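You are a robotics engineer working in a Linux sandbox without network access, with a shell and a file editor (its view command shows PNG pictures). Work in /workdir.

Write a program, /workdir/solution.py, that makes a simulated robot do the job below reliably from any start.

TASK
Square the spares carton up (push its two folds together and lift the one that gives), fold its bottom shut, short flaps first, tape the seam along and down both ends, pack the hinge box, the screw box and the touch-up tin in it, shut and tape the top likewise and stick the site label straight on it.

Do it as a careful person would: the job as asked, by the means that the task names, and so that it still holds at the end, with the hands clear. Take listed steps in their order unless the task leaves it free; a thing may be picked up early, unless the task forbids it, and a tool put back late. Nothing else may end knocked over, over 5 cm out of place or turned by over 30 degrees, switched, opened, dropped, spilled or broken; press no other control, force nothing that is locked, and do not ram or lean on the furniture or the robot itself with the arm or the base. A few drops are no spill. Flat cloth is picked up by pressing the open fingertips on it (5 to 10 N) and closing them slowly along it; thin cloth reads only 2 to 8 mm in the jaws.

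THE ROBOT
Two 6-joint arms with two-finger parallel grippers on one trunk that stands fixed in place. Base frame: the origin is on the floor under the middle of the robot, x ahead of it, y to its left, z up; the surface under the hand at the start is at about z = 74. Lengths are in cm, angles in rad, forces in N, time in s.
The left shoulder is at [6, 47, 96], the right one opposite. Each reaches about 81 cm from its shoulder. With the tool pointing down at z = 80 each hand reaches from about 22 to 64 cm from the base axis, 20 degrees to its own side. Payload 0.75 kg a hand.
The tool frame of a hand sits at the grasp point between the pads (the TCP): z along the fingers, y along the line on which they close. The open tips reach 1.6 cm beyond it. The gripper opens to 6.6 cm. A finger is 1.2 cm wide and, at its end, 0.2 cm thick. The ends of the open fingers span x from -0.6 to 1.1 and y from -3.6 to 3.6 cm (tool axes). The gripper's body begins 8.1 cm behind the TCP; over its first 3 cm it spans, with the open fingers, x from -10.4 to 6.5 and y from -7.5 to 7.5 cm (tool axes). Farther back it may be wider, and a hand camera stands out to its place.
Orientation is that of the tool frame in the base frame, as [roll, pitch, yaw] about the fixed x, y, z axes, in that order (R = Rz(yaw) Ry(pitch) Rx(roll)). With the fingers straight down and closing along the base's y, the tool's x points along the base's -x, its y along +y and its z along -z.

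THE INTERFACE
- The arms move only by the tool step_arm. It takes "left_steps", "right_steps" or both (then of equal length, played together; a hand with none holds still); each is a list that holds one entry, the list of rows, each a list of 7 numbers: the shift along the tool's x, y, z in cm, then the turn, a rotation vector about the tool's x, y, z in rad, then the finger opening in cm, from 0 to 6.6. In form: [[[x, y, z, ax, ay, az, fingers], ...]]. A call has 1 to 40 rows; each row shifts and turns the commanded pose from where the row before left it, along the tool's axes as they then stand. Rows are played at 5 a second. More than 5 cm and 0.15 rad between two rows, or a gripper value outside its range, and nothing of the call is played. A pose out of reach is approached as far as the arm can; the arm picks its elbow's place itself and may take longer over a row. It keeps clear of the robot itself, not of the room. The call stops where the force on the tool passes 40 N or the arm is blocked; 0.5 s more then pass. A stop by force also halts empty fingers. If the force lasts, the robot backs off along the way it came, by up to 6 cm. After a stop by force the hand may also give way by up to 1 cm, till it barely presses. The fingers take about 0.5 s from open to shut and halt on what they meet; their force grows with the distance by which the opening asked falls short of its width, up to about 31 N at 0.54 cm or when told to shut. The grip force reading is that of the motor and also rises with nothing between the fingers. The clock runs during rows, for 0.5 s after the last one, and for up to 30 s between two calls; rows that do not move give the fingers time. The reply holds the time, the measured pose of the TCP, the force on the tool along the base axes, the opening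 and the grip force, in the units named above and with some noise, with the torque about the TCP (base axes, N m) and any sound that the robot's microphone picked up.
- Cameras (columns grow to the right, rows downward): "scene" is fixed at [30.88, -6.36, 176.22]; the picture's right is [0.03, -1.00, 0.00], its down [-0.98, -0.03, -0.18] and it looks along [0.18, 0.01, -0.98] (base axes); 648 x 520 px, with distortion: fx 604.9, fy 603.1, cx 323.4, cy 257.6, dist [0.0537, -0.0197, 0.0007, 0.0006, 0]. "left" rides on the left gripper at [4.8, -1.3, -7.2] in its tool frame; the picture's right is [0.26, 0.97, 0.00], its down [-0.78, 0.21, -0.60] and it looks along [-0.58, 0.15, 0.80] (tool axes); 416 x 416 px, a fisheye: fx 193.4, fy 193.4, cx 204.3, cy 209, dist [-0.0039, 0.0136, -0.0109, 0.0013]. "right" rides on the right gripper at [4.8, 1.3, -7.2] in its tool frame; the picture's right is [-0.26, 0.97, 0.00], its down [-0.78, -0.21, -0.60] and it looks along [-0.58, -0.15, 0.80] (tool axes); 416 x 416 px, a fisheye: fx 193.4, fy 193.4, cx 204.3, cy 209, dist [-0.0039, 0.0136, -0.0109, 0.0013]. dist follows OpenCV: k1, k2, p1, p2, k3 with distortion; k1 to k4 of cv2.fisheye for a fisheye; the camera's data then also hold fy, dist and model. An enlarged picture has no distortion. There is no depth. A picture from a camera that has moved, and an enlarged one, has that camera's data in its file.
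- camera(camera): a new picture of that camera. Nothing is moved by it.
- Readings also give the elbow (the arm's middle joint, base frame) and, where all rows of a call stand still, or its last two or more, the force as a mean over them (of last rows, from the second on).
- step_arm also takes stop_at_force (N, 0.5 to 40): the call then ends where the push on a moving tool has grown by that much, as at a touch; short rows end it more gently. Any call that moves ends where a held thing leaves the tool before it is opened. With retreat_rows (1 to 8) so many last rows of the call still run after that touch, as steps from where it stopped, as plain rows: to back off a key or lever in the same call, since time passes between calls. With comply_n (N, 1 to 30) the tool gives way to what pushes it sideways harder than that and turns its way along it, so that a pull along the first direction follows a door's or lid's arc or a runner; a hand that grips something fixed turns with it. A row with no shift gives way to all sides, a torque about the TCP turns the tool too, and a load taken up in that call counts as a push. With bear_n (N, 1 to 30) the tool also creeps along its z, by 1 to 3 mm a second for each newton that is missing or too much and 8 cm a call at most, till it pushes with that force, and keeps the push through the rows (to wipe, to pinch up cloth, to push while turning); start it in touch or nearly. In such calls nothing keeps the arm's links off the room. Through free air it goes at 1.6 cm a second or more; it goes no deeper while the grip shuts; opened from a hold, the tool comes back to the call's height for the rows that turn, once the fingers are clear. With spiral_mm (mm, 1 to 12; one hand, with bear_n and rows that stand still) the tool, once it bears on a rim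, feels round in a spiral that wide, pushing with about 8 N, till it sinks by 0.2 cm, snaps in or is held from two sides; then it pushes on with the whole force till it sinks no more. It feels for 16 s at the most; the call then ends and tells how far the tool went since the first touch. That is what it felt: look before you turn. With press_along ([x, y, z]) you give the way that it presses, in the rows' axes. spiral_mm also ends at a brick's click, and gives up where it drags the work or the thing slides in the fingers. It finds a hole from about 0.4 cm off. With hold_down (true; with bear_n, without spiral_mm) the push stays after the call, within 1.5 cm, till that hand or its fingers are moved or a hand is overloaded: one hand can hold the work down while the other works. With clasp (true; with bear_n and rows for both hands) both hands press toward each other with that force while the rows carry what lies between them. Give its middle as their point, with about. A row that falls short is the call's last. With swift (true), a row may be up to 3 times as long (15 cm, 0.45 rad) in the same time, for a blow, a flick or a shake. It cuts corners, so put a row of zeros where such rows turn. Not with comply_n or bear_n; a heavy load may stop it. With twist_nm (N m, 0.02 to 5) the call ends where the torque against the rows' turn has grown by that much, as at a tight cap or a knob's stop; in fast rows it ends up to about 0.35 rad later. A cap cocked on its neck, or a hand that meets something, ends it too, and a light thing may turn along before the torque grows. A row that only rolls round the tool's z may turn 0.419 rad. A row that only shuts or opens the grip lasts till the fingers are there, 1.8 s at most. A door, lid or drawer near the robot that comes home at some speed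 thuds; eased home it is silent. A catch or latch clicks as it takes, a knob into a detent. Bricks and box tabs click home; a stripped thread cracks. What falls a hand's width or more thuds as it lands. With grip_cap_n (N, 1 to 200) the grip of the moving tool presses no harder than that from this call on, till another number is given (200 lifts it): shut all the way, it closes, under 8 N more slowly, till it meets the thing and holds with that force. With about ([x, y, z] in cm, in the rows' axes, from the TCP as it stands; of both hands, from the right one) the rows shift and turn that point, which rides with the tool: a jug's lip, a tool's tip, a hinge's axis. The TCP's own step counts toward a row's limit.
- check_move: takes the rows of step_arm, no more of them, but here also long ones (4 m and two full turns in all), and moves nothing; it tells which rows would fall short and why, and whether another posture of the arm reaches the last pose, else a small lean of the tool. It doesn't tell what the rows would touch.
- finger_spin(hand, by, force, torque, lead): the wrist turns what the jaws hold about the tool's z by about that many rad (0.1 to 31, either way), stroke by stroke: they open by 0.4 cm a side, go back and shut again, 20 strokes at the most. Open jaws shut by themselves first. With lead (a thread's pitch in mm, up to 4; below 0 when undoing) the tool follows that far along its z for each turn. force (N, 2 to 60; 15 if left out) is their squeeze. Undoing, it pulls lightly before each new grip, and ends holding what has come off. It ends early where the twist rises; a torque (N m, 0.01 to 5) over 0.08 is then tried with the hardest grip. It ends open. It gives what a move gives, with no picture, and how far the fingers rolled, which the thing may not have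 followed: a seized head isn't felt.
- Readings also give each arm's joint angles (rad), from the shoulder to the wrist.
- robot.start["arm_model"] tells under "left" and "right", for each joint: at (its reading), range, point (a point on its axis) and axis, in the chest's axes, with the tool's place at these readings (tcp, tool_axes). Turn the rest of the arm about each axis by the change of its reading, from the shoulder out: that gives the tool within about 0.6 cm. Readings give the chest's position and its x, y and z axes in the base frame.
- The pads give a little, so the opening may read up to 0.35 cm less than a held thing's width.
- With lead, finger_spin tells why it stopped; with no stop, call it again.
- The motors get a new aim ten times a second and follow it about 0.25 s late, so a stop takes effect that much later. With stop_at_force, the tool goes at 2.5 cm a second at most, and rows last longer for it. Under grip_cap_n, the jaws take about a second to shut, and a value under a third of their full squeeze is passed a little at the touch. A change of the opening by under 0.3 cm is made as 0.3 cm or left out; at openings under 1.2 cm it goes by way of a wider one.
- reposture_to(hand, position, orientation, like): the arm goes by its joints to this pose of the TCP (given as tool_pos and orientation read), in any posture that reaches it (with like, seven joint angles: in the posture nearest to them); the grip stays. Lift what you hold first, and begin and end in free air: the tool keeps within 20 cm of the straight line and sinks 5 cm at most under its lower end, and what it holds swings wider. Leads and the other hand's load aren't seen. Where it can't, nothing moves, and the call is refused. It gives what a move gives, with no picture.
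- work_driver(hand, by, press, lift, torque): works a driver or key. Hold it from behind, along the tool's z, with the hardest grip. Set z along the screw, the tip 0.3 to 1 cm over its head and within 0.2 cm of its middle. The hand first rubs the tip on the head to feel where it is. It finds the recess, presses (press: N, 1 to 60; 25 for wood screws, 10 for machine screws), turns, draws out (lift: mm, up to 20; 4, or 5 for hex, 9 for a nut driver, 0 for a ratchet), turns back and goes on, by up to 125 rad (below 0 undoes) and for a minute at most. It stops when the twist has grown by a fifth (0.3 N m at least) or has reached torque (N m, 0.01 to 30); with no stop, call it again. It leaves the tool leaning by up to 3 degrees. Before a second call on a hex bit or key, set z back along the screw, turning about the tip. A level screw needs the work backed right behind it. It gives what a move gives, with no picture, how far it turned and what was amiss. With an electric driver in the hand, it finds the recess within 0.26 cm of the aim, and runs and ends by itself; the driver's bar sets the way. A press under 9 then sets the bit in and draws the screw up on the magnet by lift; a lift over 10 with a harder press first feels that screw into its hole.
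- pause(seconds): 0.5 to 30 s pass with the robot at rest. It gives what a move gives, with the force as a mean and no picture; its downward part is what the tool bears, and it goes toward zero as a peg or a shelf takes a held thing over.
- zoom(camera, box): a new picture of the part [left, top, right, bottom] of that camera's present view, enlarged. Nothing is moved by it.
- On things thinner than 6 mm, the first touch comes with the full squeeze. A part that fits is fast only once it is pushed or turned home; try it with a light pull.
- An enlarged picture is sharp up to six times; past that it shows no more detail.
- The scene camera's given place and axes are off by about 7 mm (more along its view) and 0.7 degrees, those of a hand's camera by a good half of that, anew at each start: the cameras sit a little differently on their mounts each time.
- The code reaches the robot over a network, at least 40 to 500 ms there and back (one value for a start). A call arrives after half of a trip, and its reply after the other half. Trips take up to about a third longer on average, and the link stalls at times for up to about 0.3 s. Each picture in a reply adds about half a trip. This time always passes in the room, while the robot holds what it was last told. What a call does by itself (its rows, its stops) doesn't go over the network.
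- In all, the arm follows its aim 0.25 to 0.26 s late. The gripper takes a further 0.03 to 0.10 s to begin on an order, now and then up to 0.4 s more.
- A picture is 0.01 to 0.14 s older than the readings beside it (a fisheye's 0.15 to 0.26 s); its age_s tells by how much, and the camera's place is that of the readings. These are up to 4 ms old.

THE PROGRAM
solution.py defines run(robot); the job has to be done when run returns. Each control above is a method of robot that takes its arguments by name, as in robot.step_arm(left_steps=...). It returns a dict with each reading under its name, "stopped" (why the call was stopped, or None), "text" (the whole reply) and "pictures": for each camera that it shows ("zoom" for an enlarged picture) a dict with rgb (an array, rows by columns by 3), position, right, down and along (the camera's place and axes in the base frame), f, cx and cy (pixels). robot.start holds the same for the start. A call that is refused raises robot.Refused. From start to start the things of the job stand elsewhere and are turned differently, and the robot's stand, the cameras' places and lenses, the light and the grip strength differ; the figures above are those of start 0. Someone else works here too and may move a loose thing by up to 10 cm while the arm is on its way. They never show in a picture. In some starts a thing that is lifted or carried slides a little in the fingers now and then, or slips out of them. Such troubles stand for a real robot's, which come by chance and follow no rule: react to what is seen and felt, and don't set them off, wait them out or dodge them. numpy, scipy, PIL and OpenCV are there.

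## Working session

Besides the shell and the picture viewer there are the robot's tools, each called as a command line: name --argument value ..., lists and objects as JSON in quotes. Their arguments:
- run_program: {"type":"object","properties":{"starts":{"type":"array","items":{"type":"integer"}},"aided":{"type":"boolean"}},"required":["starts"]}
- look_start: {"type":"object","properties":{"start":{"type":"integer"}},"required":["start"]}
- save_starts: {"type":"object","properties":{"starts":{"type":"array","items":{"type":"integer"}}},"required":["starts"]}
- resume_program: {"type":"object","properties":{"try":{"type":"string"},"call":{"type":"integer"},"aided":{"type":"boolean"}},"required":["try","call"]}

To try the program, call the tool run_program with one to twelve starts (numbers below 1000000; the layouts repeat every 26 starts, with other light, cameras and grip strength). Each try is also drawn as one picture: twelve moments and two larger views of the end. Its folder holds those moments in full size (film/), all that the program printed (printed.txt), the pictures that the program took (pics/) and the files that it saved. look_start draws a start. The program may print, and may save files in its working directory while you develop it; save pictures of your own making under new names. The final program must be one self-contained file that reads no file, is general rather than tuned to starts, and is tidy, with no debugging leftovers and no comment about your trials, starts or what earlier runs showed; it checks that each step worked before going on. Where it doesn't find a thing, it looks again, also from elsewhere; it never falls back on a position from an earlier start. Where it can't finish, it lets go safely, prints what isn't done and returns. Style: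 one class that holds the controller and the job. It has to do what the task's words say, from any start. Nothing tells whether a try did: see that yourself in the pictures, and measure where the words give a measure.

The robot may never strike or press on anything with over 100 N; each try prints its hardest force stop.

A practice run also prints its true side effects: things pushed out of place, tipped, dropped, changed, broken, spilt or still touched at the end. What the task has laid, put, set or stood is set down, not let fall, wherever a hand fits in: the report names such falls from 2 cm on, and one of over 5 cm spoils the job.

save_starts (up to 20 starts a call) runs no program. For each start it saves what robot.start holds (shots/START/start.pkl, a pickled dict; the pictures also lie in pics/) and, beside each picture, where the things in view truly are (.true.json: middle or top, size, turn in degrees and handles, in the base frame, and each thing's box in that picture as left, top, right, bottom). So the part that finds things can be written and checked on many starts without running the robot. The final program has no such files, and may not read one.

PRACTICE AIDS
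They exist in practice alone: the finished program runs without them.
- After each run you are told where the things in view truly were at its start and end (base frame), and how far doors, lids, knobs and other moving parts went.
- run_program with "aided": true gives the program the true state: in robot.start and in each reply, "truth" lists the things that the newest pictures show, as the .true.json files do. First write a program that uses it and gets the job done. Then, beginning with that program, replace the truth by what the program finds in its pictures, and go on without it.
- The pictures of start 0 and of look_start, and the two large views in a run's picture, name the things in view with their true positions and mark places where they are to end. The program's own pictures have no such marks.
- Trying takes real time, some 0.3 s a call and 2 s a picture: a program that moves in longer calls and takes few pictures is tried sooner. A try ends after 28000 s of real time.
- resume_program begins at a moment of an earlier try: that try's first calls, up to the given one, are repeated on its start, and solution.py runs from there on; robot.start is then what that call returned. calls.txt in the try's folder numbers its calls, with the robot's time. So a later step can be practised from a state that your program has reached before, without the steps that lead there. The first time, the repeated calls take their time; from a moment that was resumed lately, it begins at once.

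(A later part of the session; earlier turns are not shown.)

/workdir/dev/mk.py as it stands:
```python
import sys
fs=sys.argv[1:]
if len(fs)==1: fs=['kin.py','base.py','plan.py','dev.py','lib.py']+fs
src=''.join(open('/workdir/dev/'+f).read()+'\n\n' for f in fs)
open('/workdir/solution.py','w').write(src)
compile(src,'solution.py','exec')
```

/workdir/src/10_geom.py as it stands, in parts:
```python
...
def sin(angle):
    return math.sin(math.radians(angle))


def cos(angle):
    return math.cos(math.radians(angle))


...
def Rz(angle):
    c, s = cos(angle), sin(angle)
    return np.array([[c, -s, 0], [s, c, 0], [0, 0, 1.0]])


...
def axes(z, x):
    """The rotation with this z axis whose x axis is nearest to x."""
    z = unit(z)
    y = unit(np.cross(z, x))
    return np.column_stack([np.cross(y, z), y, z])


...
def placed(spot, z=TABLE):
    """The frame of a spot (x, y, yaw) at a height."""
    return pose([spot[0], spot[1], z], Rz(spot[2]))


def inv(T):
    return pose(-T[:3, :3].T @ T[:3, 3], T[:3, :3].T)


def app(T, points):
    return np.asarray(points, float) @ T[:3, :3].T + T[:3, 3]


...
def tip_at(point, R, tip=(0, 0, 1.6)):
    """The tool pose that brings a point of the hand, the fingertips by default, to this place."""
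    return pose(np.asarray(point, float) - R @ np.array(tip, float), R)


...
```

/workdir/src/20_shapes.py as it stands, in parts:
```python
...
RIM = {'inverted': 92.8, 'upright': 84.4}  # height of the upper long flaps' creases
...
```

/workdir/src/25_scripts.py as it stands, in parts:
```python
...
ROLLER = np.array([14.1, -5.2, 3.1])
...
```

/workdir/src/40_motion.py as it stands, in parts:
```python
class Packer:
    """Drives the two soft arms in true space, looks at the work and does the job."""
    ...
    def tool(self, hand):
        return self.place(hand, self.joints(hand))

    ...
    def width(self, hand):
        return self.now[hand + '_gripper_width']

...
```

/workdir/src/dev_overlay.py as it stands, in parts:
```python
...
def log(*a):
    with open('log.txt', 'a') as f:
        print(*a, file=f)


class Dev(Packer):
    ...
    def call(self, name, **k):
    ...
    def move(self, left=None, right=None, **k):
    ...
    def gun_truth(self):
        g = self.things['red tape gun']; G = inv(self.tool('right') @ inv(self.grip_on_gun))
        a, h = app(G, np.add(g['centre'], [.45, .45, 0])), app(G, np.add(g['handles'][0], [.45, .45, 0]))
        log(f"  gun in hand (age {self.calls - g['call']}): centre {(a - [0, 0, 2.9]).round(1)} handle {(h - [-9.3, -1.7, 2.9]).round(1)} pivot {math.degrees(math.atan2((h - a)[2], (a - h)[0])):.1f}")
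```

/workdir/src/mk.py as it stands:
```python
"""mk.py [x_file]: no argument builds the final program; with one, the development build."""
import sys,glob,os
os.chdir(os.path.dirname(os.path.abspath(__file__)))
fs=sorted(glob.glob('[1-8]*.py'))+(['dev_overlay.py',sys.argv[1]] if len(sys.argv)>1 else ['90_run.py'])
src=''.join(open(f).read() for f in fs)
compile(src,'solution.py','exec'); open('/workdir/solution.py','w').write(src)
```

```bash
cd /workdir/src; cat 30_vision.py 50_seeing.py 55_finding.py
```

```text
# ---------------------------------------------------------------- pictures

def camera_pose(picture):
    R = Rotation.from_matrix(np.column_stack([picture['right'], picture['down'], picture['along']]))
    return pose(picture['position'], R.as_matrix())


def project(picture, eye, points):
    """The pixels at which a camera at the pose eye sees these points."""
    d = (np.asarray(points, float) - eye[:3, 3]) @ eye[:3, :3]
    x, y, z = d[..., 0], d[..., 1], d[..., 2]
    if picture.get('model') == 'fisheye':
        r = np.hypot(x, y) + 1e-9
        angle = np.arctan2(r, z)
        scale = angle * np.polyval([*picture['dist'][::-1], 1], np.minimum(angle, 1.3) ** 2) / r
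        x, y = x * scale, y * scale
    else:
        x, y = x / z, y / z
        k1, k2, p1, p2, k3 = picture.get('dist', np.zeros(5))
        r2 = np.minimum(x * x + y * y, 1.5)
        scale = 1 + r2 * (k1 + r2 * (k2 + r2 * k3))
        x, y = x * scale + 2 * p1 * x * y + p2 * (r2 + 2 * x * x), y * scale + 2 * p2 * x * y + p1 * (r2 + 2 * y * y)
    return np.stack([picture['cx'] + picture['f'] * x, picture['cy'] + picture.get('fy', picture['f']) * y], axis=-1)


def sample(image, pixels):
    """The image's values at these pixels, 0 outside it."""
    pixels = np.float32(pixels)
    return cv2.remap(image, pixels[..., 0], pixels[..., 1], cv2.INTER_LINEAR)


def grid(xs, ys, z):
    return np.stack([*np.meshgrid(xs, ys, indexing='ij'), np.full((len(xs), len(ys)), float(z))], axis=-1)


def ramp(value, low, high):
    return np.clip((value - low) / (high - low), 0, 1)


def table_grey(picture):
    points = grid(np.arange(36, 75), np.arange(-62, 40), TABLE)
    rgb = sample(picture['rgb'], project(picture, camera_pose(picture), points)).reshape(-1, 3) + 1.0
    light = rgb.mean(axis=1)
    plain = (np.abs(rgb[:, 0] - rgb[:, 2]) < 0.34 * light) & (light > 0.55 * np.percentile(light[light > 2], 80))
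    return np.float32(np.median(rgb[plain], axis=0))


def colour_maps(picture, grey):
    """How well each pixel fits each of the things' colours, from 0 to 1."""
    rgb = cv2.GaussianBlur(np.float32(picture['rgb']), (0, 0), 0.7) / grey
    r, g, b = rgb.transpose(2, 0, 1) + 0.03
    warm, rosy, light = (r - b) / (r + b), (r - g) / (r + g), rgb.mean(axis=2)
    maps = {'card': ramp(warm, 0.12, 0.22) * ramp(warm, 0.56, 0.48) * ramp(rosy, 0.24, 0.18) * ramp(light, 0.1, 0.2),
            'orange': ramp(warm, 0.42, 0.55) * ramp(rosy, 0.42, 0.34),
            'red': ramp(rosy, 0.04, 0.14) * ramp(rosy / np.maximum(warm, 0.01), 0.6, 0.8),
            'blue': ramp(warm, -0.04, -0.16) * ramp(light, 0.15, 0.3),
            'green': ramp(rosy, -0.03, -0.08) * ramp(g - b, 0, 0.04),
            'white': ramp(light, 0.95, 1.25) * ramp(np.abs(warm), 0.2, 0.1),
            'pale': ramp(light, 0.55, 1.05),
            'dark': ramp(light, 0.7, 0.5) * ramp(np.abs(warm), 0.3, 0.2),
            'known': np.ones_like(light), 'rgb': rgb}
    maps['paper'] = ramp(light + 3 * warm, 0.8, 1.4) * ramp(warm, 0.25, 0.15)
    maps['face'] = maps['card'] * ramp(light, 0.45, 0.75)
    if picture.get('model') == 'fisheye':
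        rows, columns = np.indices(light.shape)
        maps['known'] *= np.hypot(columns - picture['cx'], rows - picture['cy']) < 195
    return maps


def cast(origin, points, parts):
    """The colour that each ray from the origin through the points meets first, '' for none."""
    depth, first = np.full(points.shape[:-1], np.inf), np.full(points.shape[:-1], -1)
    for i, (_, frame, half, rounded) in enumerate(parts):
        start, way = app(inv(frame), origin) / half, (points - origin) @ frame[:3, :3] / half + 1e-9
        ends = (-1 - start) / way, (1 - start) / way
        near, far = np.minimum(*ends).max(axis=-1), np.maximum(*ends).min(axis=-1)
        hit = (0 < near) & (near < far) & (near < depth)
        if rounded:
            hit &= norm((start + near[..., None] * way)[..., :2]) < 1
        depth[hit], first[hit] = near[hit], i
    return np.array([p[0] for p in parts] + [''])[first]


def hidden(origin, points, balls):
    """Whether one of the balls lies between the origin and each point."""
    way, to = points - origin, balls[:, :3] - origin
    along = way @ to.T / norm(way)[..., None]
    inside = ((to ** 2).sum(axis=1) - along ** 2 < balls[:, 3] ** 2) & (along > 0) & (along < norm(way)[..., None] + 1)
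    return inside.any(axis=-1)


def edge_points(half, rounded):
    """Points along a part's edges and the edges' directions, in its own frame and in half sizes."""
    if rounded:
        angles = np.linspace(0, 2 * math.pi, 32, endpoint=False)
        c, s = np.cos(angles), np.sin(angles)
        return np.column_stack([c, s, np.ones(32)]), np.column_stack([-s, c, np.zeros(32)])
    points, directions = [], []
    for axis in np.flatnonzero(half > 0.5):
        steps = np.linspace(-1, 1, int(5 * math.sqrt(half[axis])) + 4)[1:-1]
        for corner, step in itertools.product(itertools.product((-1, 1), repeat=2), steps):
            if half[2] > 0.05 or corner[1] > 0:
                points.append(np.insert(np.array(corner, float), axis, step))
                directions.append(np.eye(3)[axis])
    return np.array(points), np.array(directions)


def placed_points(parts, index, local):
    frames, halves = (np.array([p[k] for p in parts])[index] for k in (1, 2))
    return np.einsum('nij,nj->ni', frames[:, :3, :3], local * halves) + frames[:, :3, 3]


def outline(view, eye, parts, reach):
    """Matches the outlines of a thing's colours with edges up to reach (cm) away in the picture.

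    Gives the parts' numbers, points in their frames, the pixels found for them and the edges' normals there.
    """
    picture, maps, origin = view['picture'], view['maps'], eye[:3, 3]
    marks = [(i, *edge_points(p[2], p[3])) for i, p in enumerate(parts) if p[0] in TRACED]
    index = np.concatenate([[i] * len(points) for i, points, _ in marks])
    local, directions = (np.vstack([m[k] for m in marks]) for k in (1, 2))
    points, colour = placed_points(parts, index, local), np.array([p[0] for p in parts])[index]
    directions = placed_points(parts, index, local + directions) - points
    directions /= norm(directions)[:, None]
    side = np.cross(directions, points - origin)
    side /= norm(side)[:, None] + 1e-9
    pixel = norm(points - origin) / picture['f']
    offsets = np.column_stack([-2.5 * pixel, -0.2 * pixel, 0.2 * pixel, 2.5 * pixel])
    seen = cast(origin, points[:, None] + offsets[..., None] * side[:, None], parts)
    own = seen == colour[:, None]
    side[own[:, 3]] *= -1
    at = project(picture, eye, points)
    keep = (own[:, 0] == own[:, 1]) & (own[:, 1] != own[:, 2]) & (own[:, 2] == own[:, 3]) & (seen != 'any').all(axis=1)
    keep &= (colour != 'pale') | (seen == 'dark').any(axis=1)
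    keep &= (sample(maps['known'], at[None])[0] > 0.9) & ~hidden(origin, points, view['arms'])
    if not keep.any():
        return index[keep], local[keep], at[keep], at[keep], 0
    index, local, points, colour, directions, side, at = (a[keep] for a in (index, local, points, colour, directions, side, at))
    normal = (project(picture, eye, points + 0.05 * directions) - at)[:, ::-1] * [1, -1]
    normal *= np.sign(((project(picture, eye, points + 0.05 * side) - at) * normal).sum(axis=1, keepdims=True)) / norm(normal)[:, None]
    span = np.maximum(reach / pixel[keep], 1.5)[:, None]
    steps = np.arange(-math.ceil(span.max()) - 3, math.ceil(span.max()) + 3.1, 0.5)
    line = at[:, None] + steps[:, None] * normal[:, None]
    fits = sum(sample(maps[c], line) * (colour == c)[:, None] for c in set(colour))
    dark, known = sample(maps['dark'], line), sample(maps['known'], line)
    drop = (fits[:, :-12] + fits[:, 3:-9] - fits[:, 9:-3] - fits[:, 12:]) / 2 * (known[:, 12:] > 0.9) * (np.abs(steps[6:-6]) <= span)
    drop *= (np.minimum(dark[:, 12:], dark[:, 9:-3]) < 0.5) | (colour == 'pale')[:, None]
    best = (drop - 0.15 * np.abs(steps[6:-6]) / span).argmax(axis=1)
    found = at + steps[6:-6][best][:, None] * normal
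    profile = sample(maps['rgb'], found[:, None] + np.linspace(-2.5, 2.5, 11)[:, None] * normal[:, None])
    contrast = profile[:, :1] - profile[:, -1:]
    share = np.clip(((profile - profile[:, -1:]) * contrast).sum(axis=2) / ((contrast ** 2).sum(axis=2) + 1e-6), 0, 1)
    found += ((share.sum(axis=1) - 0.5) / 2 - 2.5)[:, None] * normal
    good = drop[np.arange(len(best)), best] > 0.35
    return index[good], local[good], found[good], normal[good], len(good)


TRACED = ('card', 'face', 'red', 'blue', 'green', 'pale')

SPOT_SPREAD = np.array([3.0, 3, 10, 10, 20, 20, 20, 20])
ERROR_SPREAD = (np.repeat([0.7, 1.2, 0.012], [2, 1, 3]),  # of the scene camera's place and axes
                np.repeat([0.04, 0.4, 0.006, 0.001, 0.3, 0.5, 0.006], [6, 3, 2, 1, 2, 1, 3]))  # of an arm's joints, footing, camera
NUDGE = 0.001


def nudges(spread):
    return np.vstack([0 * spread, NUDGE * np.diag(spread)])


    # ------------------------------------------------------------ looking

    def view(self, camera, picture):
        """A picture with what is needed to measure in it."""
        if camera not in self.grey:
            self.grey[camera] = table_grey(picture)
        arms = [self.balls(h, self.joints(h), self.width(h)) for h in HANDS if h != camera]
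        if camera in HANDS:
            arms.append(carried(self.tool(camera), finger_balls(self.width(camera)) * [1, 1, 1, 1.35]))
        view = {'camera': camera, 'picture': picture, 'maps': colour_maps(picture, self.grey[camera]),
                'arms': np.vstack(arms), 'mount': camera_pose(picture)}
        if camera in HANDS:
            view.update(motors=self.motors(camera), mount=inv(self.reading(camera)) @ view['mount'])
        return view

    def look(self, camera):
        return self.view(camera, self.call('camera', camera=camera)['pictures'][camera])

    def eye(self, view, error=None):
        """Where the camera of a view truly was."""
        camera = view['camera']
        error = self.errors[camera] if error is None else error
        T = view['mount'] @ offset(error[-6:])
        return footing(camera, error) @ fk(camera, view['motors'] + error[:6]) @ T if camera in HANDS else T

    def overhead(self, views, points, colours):
        """The colours' maps at these points, blended from all views, and the weight that each view has at each point."""
        sums, weights = dict.fromkeys(colours, 0), []
        for view in views:
            eye = self.eye(view)
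            pixels, way = project(view['picture'], eye, points), eye[:3, 3] - points
            weight = sample(view['maps']['known'], pixels) * ramp(way[..., 2] / norm(way), 0.55, 0.9) * (way @ eye[:3, 2] < 0)
            weights.append(weight * ~hidden(eye[:3, 3], points, view['arms']) * np.minimum(view['picture']['f'] / norm(way), 10))
            for c in colours:
                sums[c] = sums[c] + (sample(view['maps'][c], pixels).T * weights[-1].T).T
        return {c: np.float32(sums[c].T / (sum(weights).T + 0.05)).T for c in colours}, np.array(weights)

    def table_edge(self, views, points, contrast):
        """The first row of these points on the table's plane at which the table ends in a straight line, or the view does."""
        maps, weights = self.overhead(views, points, ['rgb'])
        usable = (weights.sum(axis=0) > 1) & (np.abs(app(inv(placed(self.spots['flat'])), points) + 8.5 * Y) > (16, 23, 1)).any(axis=-1)
        change = np.ma.masked_array(maps['rgb'][4:] - maps['rgb'][:-4], np.dstack([~(usable[4:] & usable[:-4])] * 3))
        strength = norm(np.ma.median(change, axis=1).filled(1))
        return points[3 + np.argmax(np.r_[strength, 1] > contrast), 0]

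    def match(self, views, name, spot, reach, turns):
        """The best match of a thing within reach (cm) of a spot and at these turns from it: its score, up to 1, and its spot."""
        parts = shape(name, spot)
        height = max(p[1][2, 3] for p in parts)
        radius = max(norm(p[1][:2, 3] - spot[:2]) + norm(p[2]) for p in parts) + 2
        step = max(0.3, radius / 50)
        inner, outer = (np.arange(-int(r / step), int(r / step) + 1) * step for r in (radius, radius + reach))
        maps, weights = self.overhead(views, grid(spot[0] + outer, spot[1] + outer, height), {p[0] for p in parts} - {'any'})
        unseen = np.float32(0.35 * ramp(weights.sum(axis=0), 0.5, 0))
        origin = np.average([self.eye(view)[:3, 3] for view in views], axis=0, weights=weights.sum(axis=(1, 2)) + 1e-9)
        best = (-1, spot)
        for turn in turns:
            turned = np.r_[spot[:2], spot[2] + turn, spot[3:]]
            seen, score = cast(origin, grid(spot[0] + inner, spot[1] + inner, height), shape(name, turned)), 0
            for colour, values in maps.items():
                inside = seen == colour
                around = (cv2.blur(np.float32(inside), (9, 9)) > 0.1) & ~inside & (seen != 'any')
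                template = np.float32(inside / max(1, inside.sum()) - around / max(1, around.sum()))
                score = score + cv2.matchTemplate(values + unseen, template, cv2.TM_CCORR) / len(maps)
            where = np.array(np.unravel_index(score.argmax(), score.shape))
            if score.max() > best[0]:
                best = (float(score.max()), np.r_[turned[:2] + (where - (len(score) - 1) / 2) * step, turned[2:]])
        return best

    def fit(self, views, spots, reaches, calibrate=False):
        """Moves the things (and the cameras' and joints' errors) till their outlines lie on those in the views.

        Gives the spots, and for each thing the share of its outline that was found there.
        """
        state = {name: np.array(spot, float) for name, spot in spots.items()}
        prior = {name: (spot.copy(), SPOT_SPREAD[:len(spot)]) for name, spot in state.items()}
        for camera in {view['camera'] for view in views} if calibrate else ():
            state[camera] = self.errors[camera].copy()
            prior[camera] = (0, ERROR_SPREAD[camera in HANDS])
        ends = np.cumsum([0] + [len(x) for x in state.values()])
        columns = {key: slice(a, b) for key, a, b in zip(state, ends, ends[1:])}
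        for reach in reaches:
            bodies = {name: [shape(name, state[name] + d) for d in nudges(prior[name][1])] for name in spots}
            slopes, misses, noise, names, sought = [], [], [], [], dict.fromkeys(spots, 0)
            for view in views:
                camera, picture = view['camera'], view['picture']
                eyes = [self.eye(view, state[camera] + d) for d in nudges(prior[camera][1])] if calibrate else [self.eye(view)]
                for name, body in bodies.items():
                    index, local, found, normal, count = outline(view, eyes[0], body[0], reach)
                    sought[name] += count
                    if len(index) < 4:
                        continue
                    points = [placed_points(parts, index, local) for parts in body]
                    slope = np.zeros((len(index), ends[-1]))
                    for key, pairs in ((name, [(eyes[0], p) for p in points]), (camera, [(e, points[0]) for e in eyes])):
                        miss = np.column_stack([((project(picture, *pair) - found) * normal).sum(axis=1) for pair in pairs])
                        if key in columns:
                            slope[:, columns[key]] = (miss[:, 1:] - miss[:, :1]) / NUDGE
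                    pixel = norm(points[0] - eyes[0][:3, 3]) / picture['f']
                    slopes.append(slope), misses.append(miss[:, 0]), noise.append(np.hypot(0.4, max(0.06, reach / 5) / pixel))
                    names += [name] * len(index)
            if not names:
                return spots, dict.fromkeys(spots, 0.0)
            noise = np.concatenate(noise)
            slope, miss = np.vstack(slopes) / noise[:, None], np.concatenate(misses) / noise
            drift, step = np.concatenate([(state[key] - prior[key][0]) / prior[key][1] for key in state]), np.zeros(ends[-1])
            for _ in range(8):
                weighted = slope.T / (1 + (miss + slope @ step) ** 2) / 6
                step = -np.linalg.solve(weighted @ slope + np.eye(ends[-1]), weighted @ miss + drift)
            for key in state:
                state[key] += step[columns[key]] * prior[key][1]
        for camera in state.keys() - spots.keys():
            if camera in HANDS:
                self.q[camera] = self.q[camera] + (state[camera] - self.errors[camera])[:6]
            self.errors[camera] = state[camera]
        close = np.array(names)[np.abs(miss + slope @ step) < 2]
        return {name: state[name] for name in spots}, {name: (close == name).sum() / max(sought[name], 12) for name in spots}

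    # ------------------------------------------------------------ finding the things

    def note(self, name, spot):
        self.spots[name] = np.array(spot, float)
        self.obstacles['carton' if name in CARTON else name] = bulk(name, spot)

    def find(self, name, views, reach=12, search=False):
        """Looks for a thing where it was last seen, then within reach (cm) of there; tells whether it was found."""
        def fitted(guess):
            spots, shares = self.fit(views, {name: guess}, (2, 1.2, 0.7, 0.4, 0.3))
            return shares[name], spots[name]
        share, spot = (0, None) if search else fitted(self.spots[name])
        if share < 0.8:
            guess = self.match(views, name, self.spots[name], reach, TURNS.get(name, range(-24, 25, 6)))[1]
            share, spot = max((share, spot), fitted(guess), key=lambda result: result[0])
        if share > 0.4:
            self.note(name, spot)
        return share > 0.4

    def withdraw(self, *hands):
        for hand in hands or HANDS:
            self.travel(hand, REST, speed=25)

    def view_from_above(self, hand, place):
        """A picture of a place on the table, by a hand's camera."""
        way = np.r_[place[:2], 104] - shoulder(hand)
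        heading, distance = math.degrees(math.atan2(way[1], way[0])), np.clip(norm(way), 25, 46)
        R = Rz(heading) @ DOWN @ Ry(10 - min(norm(way) - distance, 30))
        self.travel(hand, pose(shoulder(hand) + distance * unit(way) + 8 * Z * ('carton' in self.obstacles), R))
        return self.look(hand)

    def locate(self, name, guess=None, reach=12):
        """Finds a thing with the scene camera or, failing that, with a hand's camera as well."""
        if guess is not None:
            self.note(name, guess)
        views = [self.look('scene')]
        if not self.find(name, views, reach):
            hand = 'left' if self.spots[name][1] > -20 else 'right'
            self.withdraw(hand)
            if not self.find(name, [self.look('scene'), self.view_from_above(hand, self.spots[name])], 2 * reach):
                raise RuntimeError(f'the {name} {"carton " * (name in CARTON)}is not to be seen')
        return self.spots[name]

    def sights(self, hand, target):
        """Postures, as unlike as can be, from which a hand's camera sees the target."""
        found, random = [], np.random.default_rng(0)
        heading, other = math.degrees(math.atan2(*(target - shoulder(hand))[1::-1])), self.balls(OTHER[hand], self.q[OTHER[hand]])
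        for _ in range(600):
            wrist = shoulder(hand) + Rz(heading + random.uniform(-35, 35)) @ [random.uniform(28, 56), 0, random.uniform(4, 30)]
            R = axes(target - wrist, -Rz(heading)[:, 0]) @ Rz(random.uniform(-100, 100)) @ Ry(random.uniform(-5, 30)) @ Rx(random.uniform(-25, 25))
            q, spare = ik(hand, pose(wrist + HAND * R[:, 2], R))
            if spare > 2 and self.room(hand, q) > 0.3 and q[4] > 0.4:
                balls = self.balls(hand, q)
                if min(gap(balls, obstacle) for obstacle in self.obstacles.values()) > 3 and gap_between(balls, other) > 5:
                    found.append(q)
        chosen = [self.q[hand]]
        for _ in range(9):
            chosen.append(max(found, key=lambda q: norm((q - np.array(chosen)) * [2, 2, 2, 1, 1.5, 0.7]).min()))
        for i in range(1, 9):
            chosen[i:] = sorted(chosen[i:], key=lambda q: np.abs(q - chosen[i - 1]).max())
        return chosen[1:]

    def survey(self):
        """Looks at the bench from many sides, to find all things and how far the joints and cameras are off."""
        self.obstacles['unknown'] = block(pose([60, 0, 78]), [200, 200, 12]) + block(pose([80, -15, 90]), [40, 80, 26])
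        self.spots = {name: np.array(middle, float) for name, (middle, _) in SEARCH.items()}
        self.withdraw()
        views = [self.look('scene')]
        if not self.find('flat', views, SEARCH['flat'][1], True):
            self.locate('flat')
        first = self.spots['flat']
        for hand in HANDS:
            for q in self.sights(hand, app(placed(first), [0, -8.5, 1])):
                self.travel(hand, q, speed=25)
                views.append(self.look(hand))
            for x, y in ((42, 22), (50, 32)) if hand == 'left' else ((48, -52),):
                self.travel(hand, pose([x, y, 100], DOWN @ Ry(10)), speed=25)
                views.append(self.look(hand))
            self.withdraw(hand)
        if norm((self.locate('flat') - first) * [1, 1, 0.3]) > 0.5:
            raise RuntimeError('the carton was moved during the survey')
        spots, shares = self.fit(views, {'flat': first}, (5, 4, 3, 2, 1.2, 0.7, 0.4), calibrate=True)
        if shares['flat'] < 0.3:
            raise RuntimeError('the views do not agree')
        self.note('flat', spots['flat'])
        for name in ('label', 'gun', *GOODS):
            if not self.find(name, views, SEARCH[name][1], True):
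                self.locate(name, reach=SEARCH[name][1])
        things = {name: self.spots[name] for name in ('flat', 'label', 'gun', *GOODS)}
        for name, spot in self.fit(views, things, (0.7, 0.4, 0.3), calibrate=True)[0].items():
            self.note(name, spot)
        self.note('leaflet', self.match(views, 'leaflet', self.spots['leaflet'], SEARCH['leaflet'][1], TURNS['leaflet'])[1])
        front = self.table_edge(views, grid(np.arange(39, 19, -0.25), np.arange(-60, 30, 0.5), TABLE), 0.07)[0]
        left = self.table_edge(views, grid(np.arange(front + 2, 72, 0.5), np.arange(24, 50, 0.25), TABLE).swapaxes(0, 1), 0.2)[1]
        self.edges = (front, left)
        del self.obstacles['unknown']
```

```bash
cd /workdir/src; cat dev_overlay.py pl.py dry.py dryall.sh; cat ../last.sh
```

```text
# ================================================================ development overlay
import os, pickle, sys, time
np.set_printoptions(precision=2, suppress=True, linewidth=220)


def log(*a):
    with open('log.txt', 'a') as f:
        print(*a, file=f)


class Dev(Packer):
    TRACE = ()
    share = []

    def __init__(self, robot, state=None):
        self.calls, self.things, self.stage = 0, {}, ''
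        if state:
            self.robot = robot
            self.__dict__.update(pickle.load(open(state, 'rb')))
        else:
            super().__init__(robot)
            self.truths(robot.start)

    def save(self, name):
        d = {k: v for k, v in self.__dict__.items() if k not in ('robot', 'script')}
        d['now'] = {k: v for k, v in self.now.items() if k != 'pictures'}
        pickle.dump(d, open(name + '.pkl', 'wb'))
        log(f'== {name} call {self.calls} t {self.now["time"]:.0f}')

    def truths(self, r):
        for t in r.get('truth', []):
            self.things[t['name'].replace('spares carton ', '')] = dict(t, call=self.calls)

    def where(self):
        f, out = sys._getframe(2), []
        while f:
            if f.f_code.co_name not in ('call', 'move', 'travel', 'grip', 'relax', 'where', 'run', 'look', 'wrapped', 'play', 'withdraw', '<module>', '<lambda>') and 'solution' in f.f_code.co_filename:
                out.append(f'{f.f_code.co_name}:{f.f_lineno}')
            f = f.f_back
        return out[0] if out else ''

    def call(self, name, **k):
        self.calls += 1
        r = super().call(name, **k)
        self.truths(r)
        if name in ('camera', 'zoom'):
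            for cam, p in r['pictures'].items():
                os.makedirs('dump', exist_ok=True)
                pickle.dump(dict(pic=p, src=k['camera'], now={a: v for a, v in self.now.items() if a != 'pictures'}, things=self.things, errors=self.errors,
                                 grey=self.grey, spots=self.spots, where=self.where(), calls=self.calls), open(f'dump/{self.calls:04d}_{k["camera"]}.pkl', 'wb'))
        else:
            extra = [l for l in r['text'].split('\n') if l and not l.startswith(('left_', 'right_', 'time', 'chest', 'left joints', 'right joints', 'stops so far'))]
            if extra:
                log('  NOTE', self.calls, ' | '.join(extra)[:230])
        return r

    def play(self, script):
        self.script = script
        w = self.why(script)
        if w: log('  tight', self.where(), w)
        super().play(script)

    def why(b, script, lim=0.6):
        out = {}
        def put(k, v):
            if v < lim: out[k] = min(out.get(k, 9), round(float(v), 1))
        post, _, _ = b.trace(script)
        for h in HANDS:
            q = None; jaw = b.jaw[h]; load = b.load[h]
            for n, st in enumerate(script):
                jaw = st.get('jaws', {}).get(h, jaw); ps = st.get(h, [])
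                for T in [ps] if isinstance(ps, np.ndarray) else ps:
                    load = st.get('load', load); T = inv(footing(h, b.errors[h])) @ T
                    if st.get('free') or q is None:
                        q = post[n] if st.get('free') else b.q[h]; sg = np.sign(q[4])
                    q, r = ik_near(h, T, q); put(f'{h[0]}{n}reach', r + .3); m = q - b.errors[h][:6]; d = np.minimum(m - LIMITS[:, 0], LIMITS[:, 1] - m)
                    put(f'{h[0]}{n}j{d.argmin()+1}', 25 * d.min()); put(f'{h[0]}{n}sing', sg * 20 * q[4] - 3)
                    B = b.balls(h, q, jaw, load)
                    for o in FIXED:
                        if o in b.obstacles: g = gaps(B, b.obstacles[o]); put(f'{h[0]}{n}{o}#{g.argmin()}', g.min() + lim)
        for n, st in enumerate(script):
            if 'passes' in st:
                for o in (*FIXED, *GOODS):
                    if o in b.obstacles: put(f'c{n}{o}', gap(np.column_stack([st['passes'], 0 * st['passes'][:, 0]]), b.obstacles[o]) + lim)
            if 'rests' in st: put(f'rest{n}', st['rests'][:, 0].min() - b.edges[0] + 3.5 + lim)
        return ' '.join(f'{k}={v if k[-1] in "hg" or k[-2] == "j" else round(v - lim, 1)}' for k, v in out.items())

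    def move(self, left=None, right=None, **k):
        try:
            super().move(left, right, **k)
        finally:
            out = [f'[{self.calls}] {self.where()}']
            for h, g in zip(HANDS, (left, right)):
                if g is not None or h in (k.get('jaws') or {}) or h in (k.get('push') or {}):
                    M = self.tool(h)
                    out.append(f"{h[0].upper()} p{M[:3, 3].round(1)} e{(M[:3, 3] - self.aim(h)[:3, 3]).round(1)} F{np.round(self.now[h + '_force'])} w{self.width(h)}")
            log(*out)
        if self.where().split(':')[0] in self.TRACE:
            self.snap()

    def true_spot(self, name):
        T = self.things
        if name in RIM and 'inside' in T:
            t = T['inside']; f = 'bottom' if name == 'inverted' else 'top'
            return np.array([*t['top'][:2], self.spots[name][2] + wrap(t['yaw'] - self.spots[name][2], 180), T['left wall']['now']]
                            + [T.get(f'{w} {f} flap', {}).get('now', np.nan) for w in ('left', 'right', 'front', 'back')])
        k, dy = {'flat': ('spares carton', 90), 'lying': ('spares carton', 90), 'hinge box': ('hinge box', 0), 'screw box': ('screw box', 90), 'tin': ('touch-up tin', 0),
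                 'gun': ('red tape gun', 0), 'label': ('site label', 90)}.get(name, (None, 0))
        if k in T:
            return np.array([*T[k]['centre'][:2], wrap(T[k]['yaw'] + dy)] + ([T['left wall']['now']] if name == 'lying' else []), float)

    def fit(self, views, spots, reaches, calibrate=False):
        r = super().fit(views, spots, reaches, calibrate)
        if not isinstance(self.share, list): self.share = []
        self.share.append(r[1])
        return r

    def find(self, name, views, *a, **k):
        self.share = []
        ok = super().find(name, views, *a, **k); t = self.true_spot(name)
        log(f'  find {name} {"" if ok else "FAILED"} share {np.round([s[name] for s in self.share], 2)} {self.spots[name].round(1)} true {None if t is None else t.round(1)}')
        return ok

    def stage_(self, name, *a):
        log(f'#### {name} {a} t={self.now["time"]:.0f} cpu={time.process_time():.0f}')
        getattr(self, name)(*a)
        self.angles(); self.save('_'.join([name, *[x.split()[0] for x in a if isinstance(x, str)]]))

    def snap(self, size=56):
        p = self.robot.start['pictures']['scene'] if 'scene0' not in self.__dict__ else self.scene0
        t = self.things['inside']['top']
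        d = np.array([t[0], t[1], 86]) - p['position']; z = d @ p['along']
        u, v, r = p['cx'] + p['f'] * (d @ p['right']) / z, p['cy'] + p['f'] * (d @ p['down']) / z, size / 2 * p['f'] / z
        self.call('zoom', camera='scene', box=[int(b) for b in (max(0, u - r * 1.24), max(0, v - r), min(647, u + r * 1.24), min(519, v + r))])
        self.angles()

    def angles(self):
        ab = lambda n: ''.join(w[0] for w in n.split())
        new = {n: t for n, t in self.things.items() if t['call'] == self.calls}
        s = ' '.join(f"{ab(n)}={t['now']:.0f}" for n, t in sorted(new.items(), key=lambda x: x[0].split()[::-1]) if 'now' in t)
        for n, t in new.items():
            if n in ('spares carton', 'inside'):
                s += f" | {n[:6]} {t.get('centre', t.get('top'))} y{t.get('yaw')} t{t.get('tilt')}"
        log('       T', s)


    def gun_truth(self):
        g = self.things['red tape gun']; G = inv(self.tool('right') @ inv(self.grip_on_gun))
        a, h = app(G, np.add(g['centre'], [.45, .45, 0])), app(G, np.add(g['handles'][0], [.45, .45, 0]))
        log(f"  gun in hand (age {self.calls - g['call']}): centre {(a - [0, 0, 2.9]).round(1)} handle {(h - [-9.3, -1.7, 2.9]).round(1)} pivot {math.degrees(math.atan2((h - a)[2], (a - h)[0])):.1f}")
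exec(open('/workdir/src/vz.py').read())
LAY=pickle.load(open('/workdir/layouts.pkl','rb'))
def bench(i):
    b=Packer(R0(pickle.load(open(f'/workdir/shots/{i}/start.pkl','rb')))); sp,(f,l)=LAY[i]
    if f>35 and i not in (12,13): f=20.7 if i in (16,19) else 24.5
    if i==1: l=48
    b.edges=(min(f,35),l); b.spots=dict(sp)
    for n,s in sp.items(): b.obstacles[n]=bulk(n,s)
    return b
def why(b,script,names=FIXED,lim=1.5):
    out={}
    def put(k,v):
        if v<lim: out[k]=min(out.get(k,9),round(float(v),1))
    post,_,_=b.trace(script)
    for h in HANDS:
        q=None; jaw=b.jaw[h]; load=b.load[h]
        for n,st in enumerate(script):
            jaw=st.get('jaws',{}).get(h,jaw); ps=st.get(h,[])
            for T in [ps] if isinstance(ps,np.ndarray) else ps:
                load=st.get('load',load); T=inv(footing(h,b.errors[h]))@T
                if st.get('free') or q is None:
                    q=post[n] if norm(b.place(h,post[n])[:3,3]-(footing(h,b.errors[h])@T)[:3,3])<2 else ik(h,T)[0]
                    sg=np.sign(q[4])
                q,r=ik_near(h,T,q); put(f'{h[0]}{n}reach',r+.3); m=q-b.errors[h][:6]; d=np.minimum(m-LIMITS[:,0],LIMITS[:,1]-m)
                put(f'{h[0]}{n}j{d.argmin()+1}',25*d.min()); put(f'{h[0]}{n}sing',sg*20*q[4]-3)
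                B=b.balls(h,q,jaw,load)
                for o in names:
                    if o in b.obstacles: g=gaps(B,b.obstacles[o]); put(f'{h[0]}{n}{o}#{g.argmin()}',g.min())
    for n,st in enumerate(script):
        if 'passes' in st:
            for o in names:
                if o in b.obstacles: put(f'c{n}{o}',gap(np.column_stack([st['passes'],0*st['passes'][:,0]]),b.obstacles[o]))
        if 'rests' in st: put(f'rest{n}',st['rests'][:,0].min()-b.edges[0]+3.5)
    return ' '.join(f'{k}={v}' for k,v in out.items())
"""Whole job on a stand-in robot with perception stubbed: python3 dry.py LAYOUTS (uses ../solution.py dev build)."""
import sys,os,pickle,time,traceback,numpy as np
sys.path.insert(0,'/workdir/src'); import fake
LAY=pickle.load(open('/workdir/layouts.pkl','rb'))
src=compile(open('/workdir/solution.py').read(),'solution.py','exec')
for i in map(int,sys.argv[1:]):
    os.makedirs(f'/tmp/dry/{i}',exist_ok=True); os.chdir(f'/tmp/dry/{i}')
    if os.path.exists('log.txt'): os.remove('log.txt')
    G={'__name__':'solution'}; exec(src,G); Dev=G['Dev']; G['STIFFNESS']=G['STIFFNESS']*1e4; G['TRAIL_UP']=G['TRAIL_UP']*0; G['TRAIL_DOWN']=G['TRAIL_DOWN']*0
    class Dry(Dev):
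        def survey(s):
            sp,(f,l)=LAY[i]
            if f>35 and i not in (12,13): f=20.7 if i in (16,19) else 24.5
            if i==1: l=48
            s.edges=(min(f,35),l)
            for n,v in sp.items(): s.note(n,v)
            s.withdraw()
        def look(s,c): return None
        def find(s,n,*a,**k): s.note(n,s.spots[n]); return True
        def call(s,name,**k):
            r=Dev.call(s,name,**k); s.heard+='rip snap'; return r
        def width(s,h):
            if s.jaw[h]>0: return s.jaw[h]
            f=sys._getframe(1)
            if f.f_code.co_name=='pick': return G['GOODS'][f.f_locals['name']][1]
            return 2.2 if f.f_code.co_name=='take_gun' else 0.25
    if os.path.exists('/workdir/src/dry_extra.py'): exec(open('/workdir/src/dry_extra.py').read())
    G['Dev']=Dry; G['STATE'],G['FIRST'],G['LAST']=None,0,99
    f=fake.Fake(G,pickle.load(open(f'/workdir/shots/{i}/start.pkl','rb'))); t=time.time()
    G['run'](f)
    bad=[l.strip()[:230] for l in open('log.txt') if l.startswith(('FAILED','TROUBLE','  tight'))]
    print(i,round(f.t),'s cpu',round(time.time()-t),*['\n    '+x for x in bad],flush=True)
#!/bin/bash
cd /workdir/src; export OMP_NUM_THREADS=1; a=(); b=(); n=0
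for i in ${@:-$(seq 0 25)}; do ((n++%2)) && b+=($i) || a+=($i); done
timeout 560 python3 dry.py ${a[@]} >/tmp/o1 2>&1 & timeout 560 python3 dry.py ${b[@]} >/tmp/o2 2>&1; wait; cat /tmp/o1 /tmp/o2 | cut -c1-${W:-220}
#!/bin/bash
# usage: last.sh [cols scale first count] : log of newest run + montage /tmp/a.png
d=$(ls -dt /workdir/runs/* | head -1); echo $d
cut -c1-${W:-200} $d/log.txt | tail -${5:-60}; grep -A12 Traceback $d/printed.txt
python3 /workdir/mont.py /tmp/a.png ${1:-4} ${2:-0.7} $(ls $d/pics/*.png | grep -v '/000_' | tail -n +${3:-1} | head -${4:-12})
```

```bash
cd /workdir/src; cat > x_tape.py <<'EOF'
def run(robot):
    b = Dev(robot, '/workdir/runs/069_start26/behind.pkl')
    rim = placed(b.spots['inverted'], RIM['inverted']); grip = b.grip_on_gun
    def go(e, z, slope, F, c=0, yaw=0):
        b.heard = ''
        T = rim @ tip_at([e, c, z], Rz(yaw) @ axes(Y, -X * cos(slope) - Z * sin(slope)), ROLLER) @ grip
        Packer.move(b, right=T, push={'right': rim[:3, :3] @ F}, speed=6)
        log(z, slope, F[0], yaw, app(inv(rim) @ b.tool('right') @ inv(grip), ROLLER).round(2), b.width('right'), b.q['right'], b.heard)
        return b.heard
    for z, slope in ((-5, 128), (-3, 120), (-1, 135)):
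        go(-14.5, z, slope, 0 * X)
        for f in (1, 2, 3, 4, 5, 6, 7, 8, 9, 10):
            if go(-13.6, z, slope, f * X): break
    b.call('camera', camera='right'); b.gun_truth(); b.call('camera', camera='scene')
EOF
python3 mk.py x_tape.py; cat fake.py vz.py
```

```text
"""Stand-in robot that follows every command exactly (reach check only)."""
import sys,os,runpy,pickle,re,json,glob,numpy as np
def load():
    os.makedirs('/tmp/dry',exist_ok=True); os.chdir('/tmp/dry')
    if os.path.exists('log.txt'): os.remove('log.txt')
    G={'__name__':'solution'}; exec(compile(open('/workdir/solution.py').read(),'solution.py','exec'),G); return G
def truth(i):
    out={}
    for f in glob.glob(f'/workdir/shots/{i}/pics/*.true.json'):
        d=json.load(open(f))
        for t in (d if isinstance(d,list) else d.get('things',d)): out[t['name']]=t
    return list(out.values())
class Fake:
    class Refused(Exception): pass
    def __init__(s,G,now,sent=None,truth=()):
        s.G=G; s.now=now; s.truth=list(truth); Rot=G['Rotation']
        s.T=dict(sent) if sent else {h:G['pose'](now[h+'_tool_pos'],G['DOWN']) for h in G['HANDS']}
        s.q={h:np.delete(now[h+'_joint angles'],2) for h in s.T}; s.w={h:now[h+'_gripper_width'] for h in s.T}; s.t=0; s.start=s.reply(); s.low={}
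    def reply(s):
        r=dict(s.now,stopped=None,text='',truth=s.truth,time=s.t); r.setdefault('pictures',{})
        for h,T in s.T.items():
            r[h+'_tool_pos']=T[:3,3]; r[h+'_orientation']=s.G['Rotation'].from_matrix(T[:3,:3]).as_euler('xyz'); r[h+'_joint angles']=np.insert(s.q[h],2,0); r[h+'_gripper_width']=s.w[h]
        return r
    def step_arm(s,**k):
        G=s.G; n=0
        for h in s.T:
            rows=k.get(h+'_steps',[[]])[0]; n=max(n,len(rows))
            for row in rows:
                s.T[h]=s.T[h]@G['pose'](row[:3],G['rotation'](row[3:6])); s.q[h],sp=G['ik_near'](h,s.T[h],s.q[h]); s.w[h]=row[6]
                L=G['LIMITS']; m=min((s.q[h]-L[:,0]).min(),(L[:,1]-s.q[h]).min())
                s.low[h]=np.minimum(s.low.get(h,[99,99,99]),[sp,m,abs(s.q[h][4])])
        s.t+=n/5+0.5
        return s.reply()
    def reposture_to(s,hand,position,orientation,like):
        s.T[hand]=s.G['pose'](position,s.G['Rotation'].from_euler('xyz',orientation).as_matrix()); s.q[hand]=np.delete(like,2); return s.reply()
    def __getattr__(s,n): return lambda **k: dict(s.reply(),pictures={})
if __name__=='__main__':
    import time
    G=load()
    for i in map(int,sys.argv[1:]):
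        f=Fake(G,pickle.load(open(f'/workdir/shots/{i}/start.pkl','rb')),truth=truth(i)); t=time.time()
        try: G['run'](f); print(i,'ok',round(f.t),'s, cpu',round(time.time()-t),f.low)
        except Exception as e:
            import traceback; print(i,'FAIL',[(t.name,t.lineno) for t in traceback.extract_tb(e.__traceback__)][1:],repr(e))
import sys,glob,pickle,os,time
os.chdir('/workdir/src')
exec(''.join(open(f).read() for f in sorted(glob.glob('[1-8]*.py'))))
np.set_printoptions(precision=2, suppress=True, linewidth=220)
STARTS=[31,45,47,49,37,38,42,32,35,28,46,41]
def dumps(s,run='059'): return [pickle.load(open(f,'rb')) for f in sorted(glob.glob(f'/workdir/runs/{run}_start{s}/dump/*.pkl'))]
def show(ims,cols,name='/tmp/a.png'):
    H=max(i.shape[0] for i in ims); W=max(i.shape[1] for i in ims)
    ims=[i if i.ndim==3 else np.dstack([i]*3) for i in ims]
    ims=[np.pad(np.clip(i,0,255).astype(np.uint8),((0,H-i.shape[0]+2),(0,W-i.shape[1]+2),(0,0))) for i in ims]
    while len(ims)%cols: ims.append(ims[0]*0)
    cv2.imwrite(name,np.vstack([np.hstack(ims[i:i+cols]) for i in range(0,len(ims),cols)])[...,::-1])
class R0:
    def __init__(s,now): s.start=now
def setup(ds):
    b=Packer(R0(ds[0]['now'])); vs=[]
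    for d in ds:
        b.now=d['now']; vs.append(b.view(d['src'],d['pic']))
    return b,vs
def truths(things):
    o={}
    for n,k,dy in (('flat','spares carton',90),('hinge box','hinge box',0),('screw box','screw box',90),('tin','touch-up tin',0),('gun','red tape gun',0),('label','site label',90)):
        if k in things: t=things[k]; o[n]=np.array([*t['centre'][:2],wrap(t['yaw']+dy)],float)
    return o
def draw(b,v,spots,reach=0.4,scale=1,crop=None):
    im=cv2.resize(v['picture']['rgb'],None,fx=scale,fy=scale,interpolation=cv2.INTER_CUBIC); eye=b.eye(v)
    for n,s in spots.items():
        parts=shape(n,s); i,l,f,nn,c=outline(v,eye,parts,reach)
        if len(i):
            for p,q in zip(project(v['picture'],eye,placed_points(parts,i,l)),f):
                cv2.circle(im,tuple(int(round(a)) for a in (q+.5)*scale-.5),0 if scale<2 else 1,(255,0,255),-1); cv2.circle(im,tuple(int(round(a)) for a in (p+.5)*scale-.5),0 if scale<2 else 1,(0,255,0),-1)
    return im
```

resume_program --try "069_start26" --call 196 --aided true

```text
start 26: the program crashed; ended at 468 s after 12 calls; force stops 1, the hardest at 40 N; side effects: site carton back bottom is still touched; site carton front bottom is still touched; site tape gun is still touched; picture: runs/076_start26/film.png
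truly, at the start (base frame, cm): spares carton middle [50.0, -11.5, 74.2], turned -90.0 degrees; hinge box middle [45.9, 22.0, 75.8], turned -91.0 degrees; spares carton inside top [45.5, -11.5, 82.8], turned -90.0 degrees; screw box middle [46.3, 9.3, 75.9], turned -115.0 degrees; touch-up tin middle [33.6, 8.6, 76.0], turned -113.0 degrees; site label middle [60.5, 13.0, 81.5], turned -90.0 degrees; spares carton back bottom flap middle [40.6, -28.5, 75.2], turned to 0.0 degrees (shut 90.0, open 0.0); spares carton back wall middle [50.0, -28.5, 75.2], turned to 178.0 degrees (shut 90.0, open 0.0); spares carton front bottom flap middle [40.6, -11.5, 74.2], turned to 0.0 degrees (shut 90.0, open 0.0); spares carton left bottom flap middle [41.0, -8.0, 74.9], turned to 0.0 degrees (shut 90.0, open 0.0); spares carton left wall middle [50.0, -8.0, 74.9], turned to 2.0 degrees (shut 90.0, open 0.0); spares carton back top flap middle [59.4, -28.5, 75.2], turned to 0.0 degrees (shut 90.0, open 0.0); spares carton front top flap middle [59.4, -11.5, 74.2], turned to 0.0 degrees (shut 90.0, open 0.0); spares carton left top flap middle [59.0, -8.0, 74.9], turned to 0.0 degrees (shut 90.0, open 0.0); label feeder middle [63.1, 13.0, 77.7], turned -90.0 degrees; red tape gun middle [50.9, -53.3, 76.9], turned 5.0 degrees
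truly, at the end (base frame, cm): spares carton middle [39.3, -21.3, 87.6], turned -23.0 degrees; hinge box middle [46.6, 26.4, 75.8], turned 0.0 degrees; spares carton inside top [42.7, -13.3, 92.1], turned -23.0 degrees; screw box middle [60.2, 26.4, 75.9], turned -90.0 degrees; site label middle [60.5, 13.0, 81.5], turned -90.0 degrees; spares carton left bottom flap middle [35.7, -10.4, 92.3], turned to 89.7 degrees (shut 90.0, open 0.0); red tape gun middle [66.6, -23.0, 92.5], turned 156.0 degrees; spares carton back bottom flap middle [45.0, -9.5, 92.7], turned to 89.5 degrees (shut 90.0, open 0.0); spares carton front bottom flap middle [41.0, -17.3, 92.7], turned to 90.0 degrees (shut 90.0, open 0.0); spares carton left wall middle [31.8, -8.6, 87.6], turned to 87.8 degrees (shut 90.0, open 0.0); spares carton back wall middle [46.7, -5.6, 87.6], turned to 92.2 degrees (shut 90.0, open 0.0); spares carton right bottom flap middle [50.3, -16.4, 92.3], turned to 89.7 degrees (shut 90.0, open 0.0); spares carton right wall middle [54.2, -18.2, 87.6], turned to 87.8 degrees (shut 90.0, open 0.0); spares carton left top flap middle [31.9, -8.6, 78.6], turned to 0.1 degrees (shut 90.0, open 0.0); spares carton back top flap middle [46.8, -5.5, 78.3], turned to -1.2 degrees (shut 90.0, open 0.0); carton leaflet middle [84.9, -20.0, 87.3], turned -90.0 degrees
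truly, parts that move: spares carton back bottom flap turns from 90 (shut) to 0 (open) degrees: 0 at the start, 0 to 90.3 on the way, 89.5 at the end; spares carton back wall turns from 90 (shut) to 0 (open) degrees: 178 at the start, 92.1 to 178 on the way, 92.2 at the end; spares carton front bottom flap turns from 90 (shut) to 0 (open) degrees: 0 at the start, 0 to 90.3 on the way, 90 at the end; spares carton left bottom flap turns from 90 (shut) to 0 (open) degrees: 0 at the start, 0 to 90 on the way, 89.7 at the end; spares carton left wall turns from 90 (shut) to 0 (open) degrees: 2 at the start, 2 to 87.9 on the way, 87.8 at the end; spares carton back top flap turns from 90 (shut) to 0 (open) degrees: 0 at the start, -1.3 to 0 on the way, -1.2 at the end; spares carton front top flap turns from 90 (shut) to 0 (open) degrees: 0 at the start, 0 to 0 on the way, 0 at the end; spares carton left top flap turns from 90 (shut) to 0 (open) degrees: 0 at the start, 0 to 0.1 on the way, 0.1 at the end
Traceback (most recent call last):
  File "solution.py", line 1806, in run
    go(-14.5, z, slope, 0 * X)
    ~~^^^^^^^^^^^^^^^^^^^^^^^^
  File "solution.py", line 1802, in go
    Packer.move(b, right=T, push={'right': rim[:3, :3] @ F}, speed=6)
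    ~~~~~~~~~~~^^^^^^^^^^^^^^^^^^^^^^^^^^^^^^^^^^^^^^^^^^^^^^^^^^^^^^
  File "solution.py", line 996, in move
    raise RuntimeError('a move ended early: ' + (reply['stopped'] or 'out of reach'))
RuntimeError: a move ended early: stopped in row 4 (right hand): the force on the tool passed its limit at 40 N (the readings are from after the stop); the commanded pose is now the measured one
```

```bash
cd /workdir; cat runs/076_start26/log.txt | cut -c1-200
```

```text
-5 128 0.0 0 [-14.71   0.42  -5.03] 2.18 [ 0.1   0.91  1.02  1.76  1.09 -1.31] 
-5 128 1.0 0 [-13.69   0.26  -6.45] 2.18 [ 0.11  0.88  1.09  1.78  1.09 -1.35] 
-5 128 2.0 0 [-13.68   0.31  -6.54] 2.18 [ 0.11  0.88  1.09  1.78  1.09 -1.35] 
-5 128 3.0 0 [-13.68   0.31  -6.53] 2.18 [ 0.11  0.88  1.09  1.78  1.09 -1.35] 
-5 128 4.0 0 [-13.63   0.33  -6.52] 2.18 [ 0.11  0.88  1.09  1.78  1.09 -1.35] 
-5 128 5.0 0 [-13.6    0.35  -6.52] 2.18 [ 0.11  0.88  1.09  1.78  1.09 -1.35] 
-5 128 6.0 0 [-13.59   0.34  -6.51] 2.18 [ 0.11  0.88  1.09  1.78  1.09 -1.35] 
-5 128 7.0 0 [-13.58   0.36  -6.51] 2.18 [ 0.11  0.88  1.09  1.78  1.09 -1.35] 
-5 128 8.0 0 [-13.33   0.24  -6.38] 2.22 [ 0.11  0.88  1.09  1.78  1.09 -1.35] 
-5 128 9.0 0 [-12.94   0.01  -6.44] 2.27 [ 0.11  0.88  1.09  1.78  1.09 -1.35] 
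-5 128 10.0 0 [-12.73  -0.08  -6.38] 2.28 [ 0.11  0.88  1.09  1.78  1.09 -1.35] 
  NOTE 208 stopped in row 4 (right hand): the force on the tool passed its limit at 40 N (the readings are from after the stop); the commanded pose is now the measured one
```

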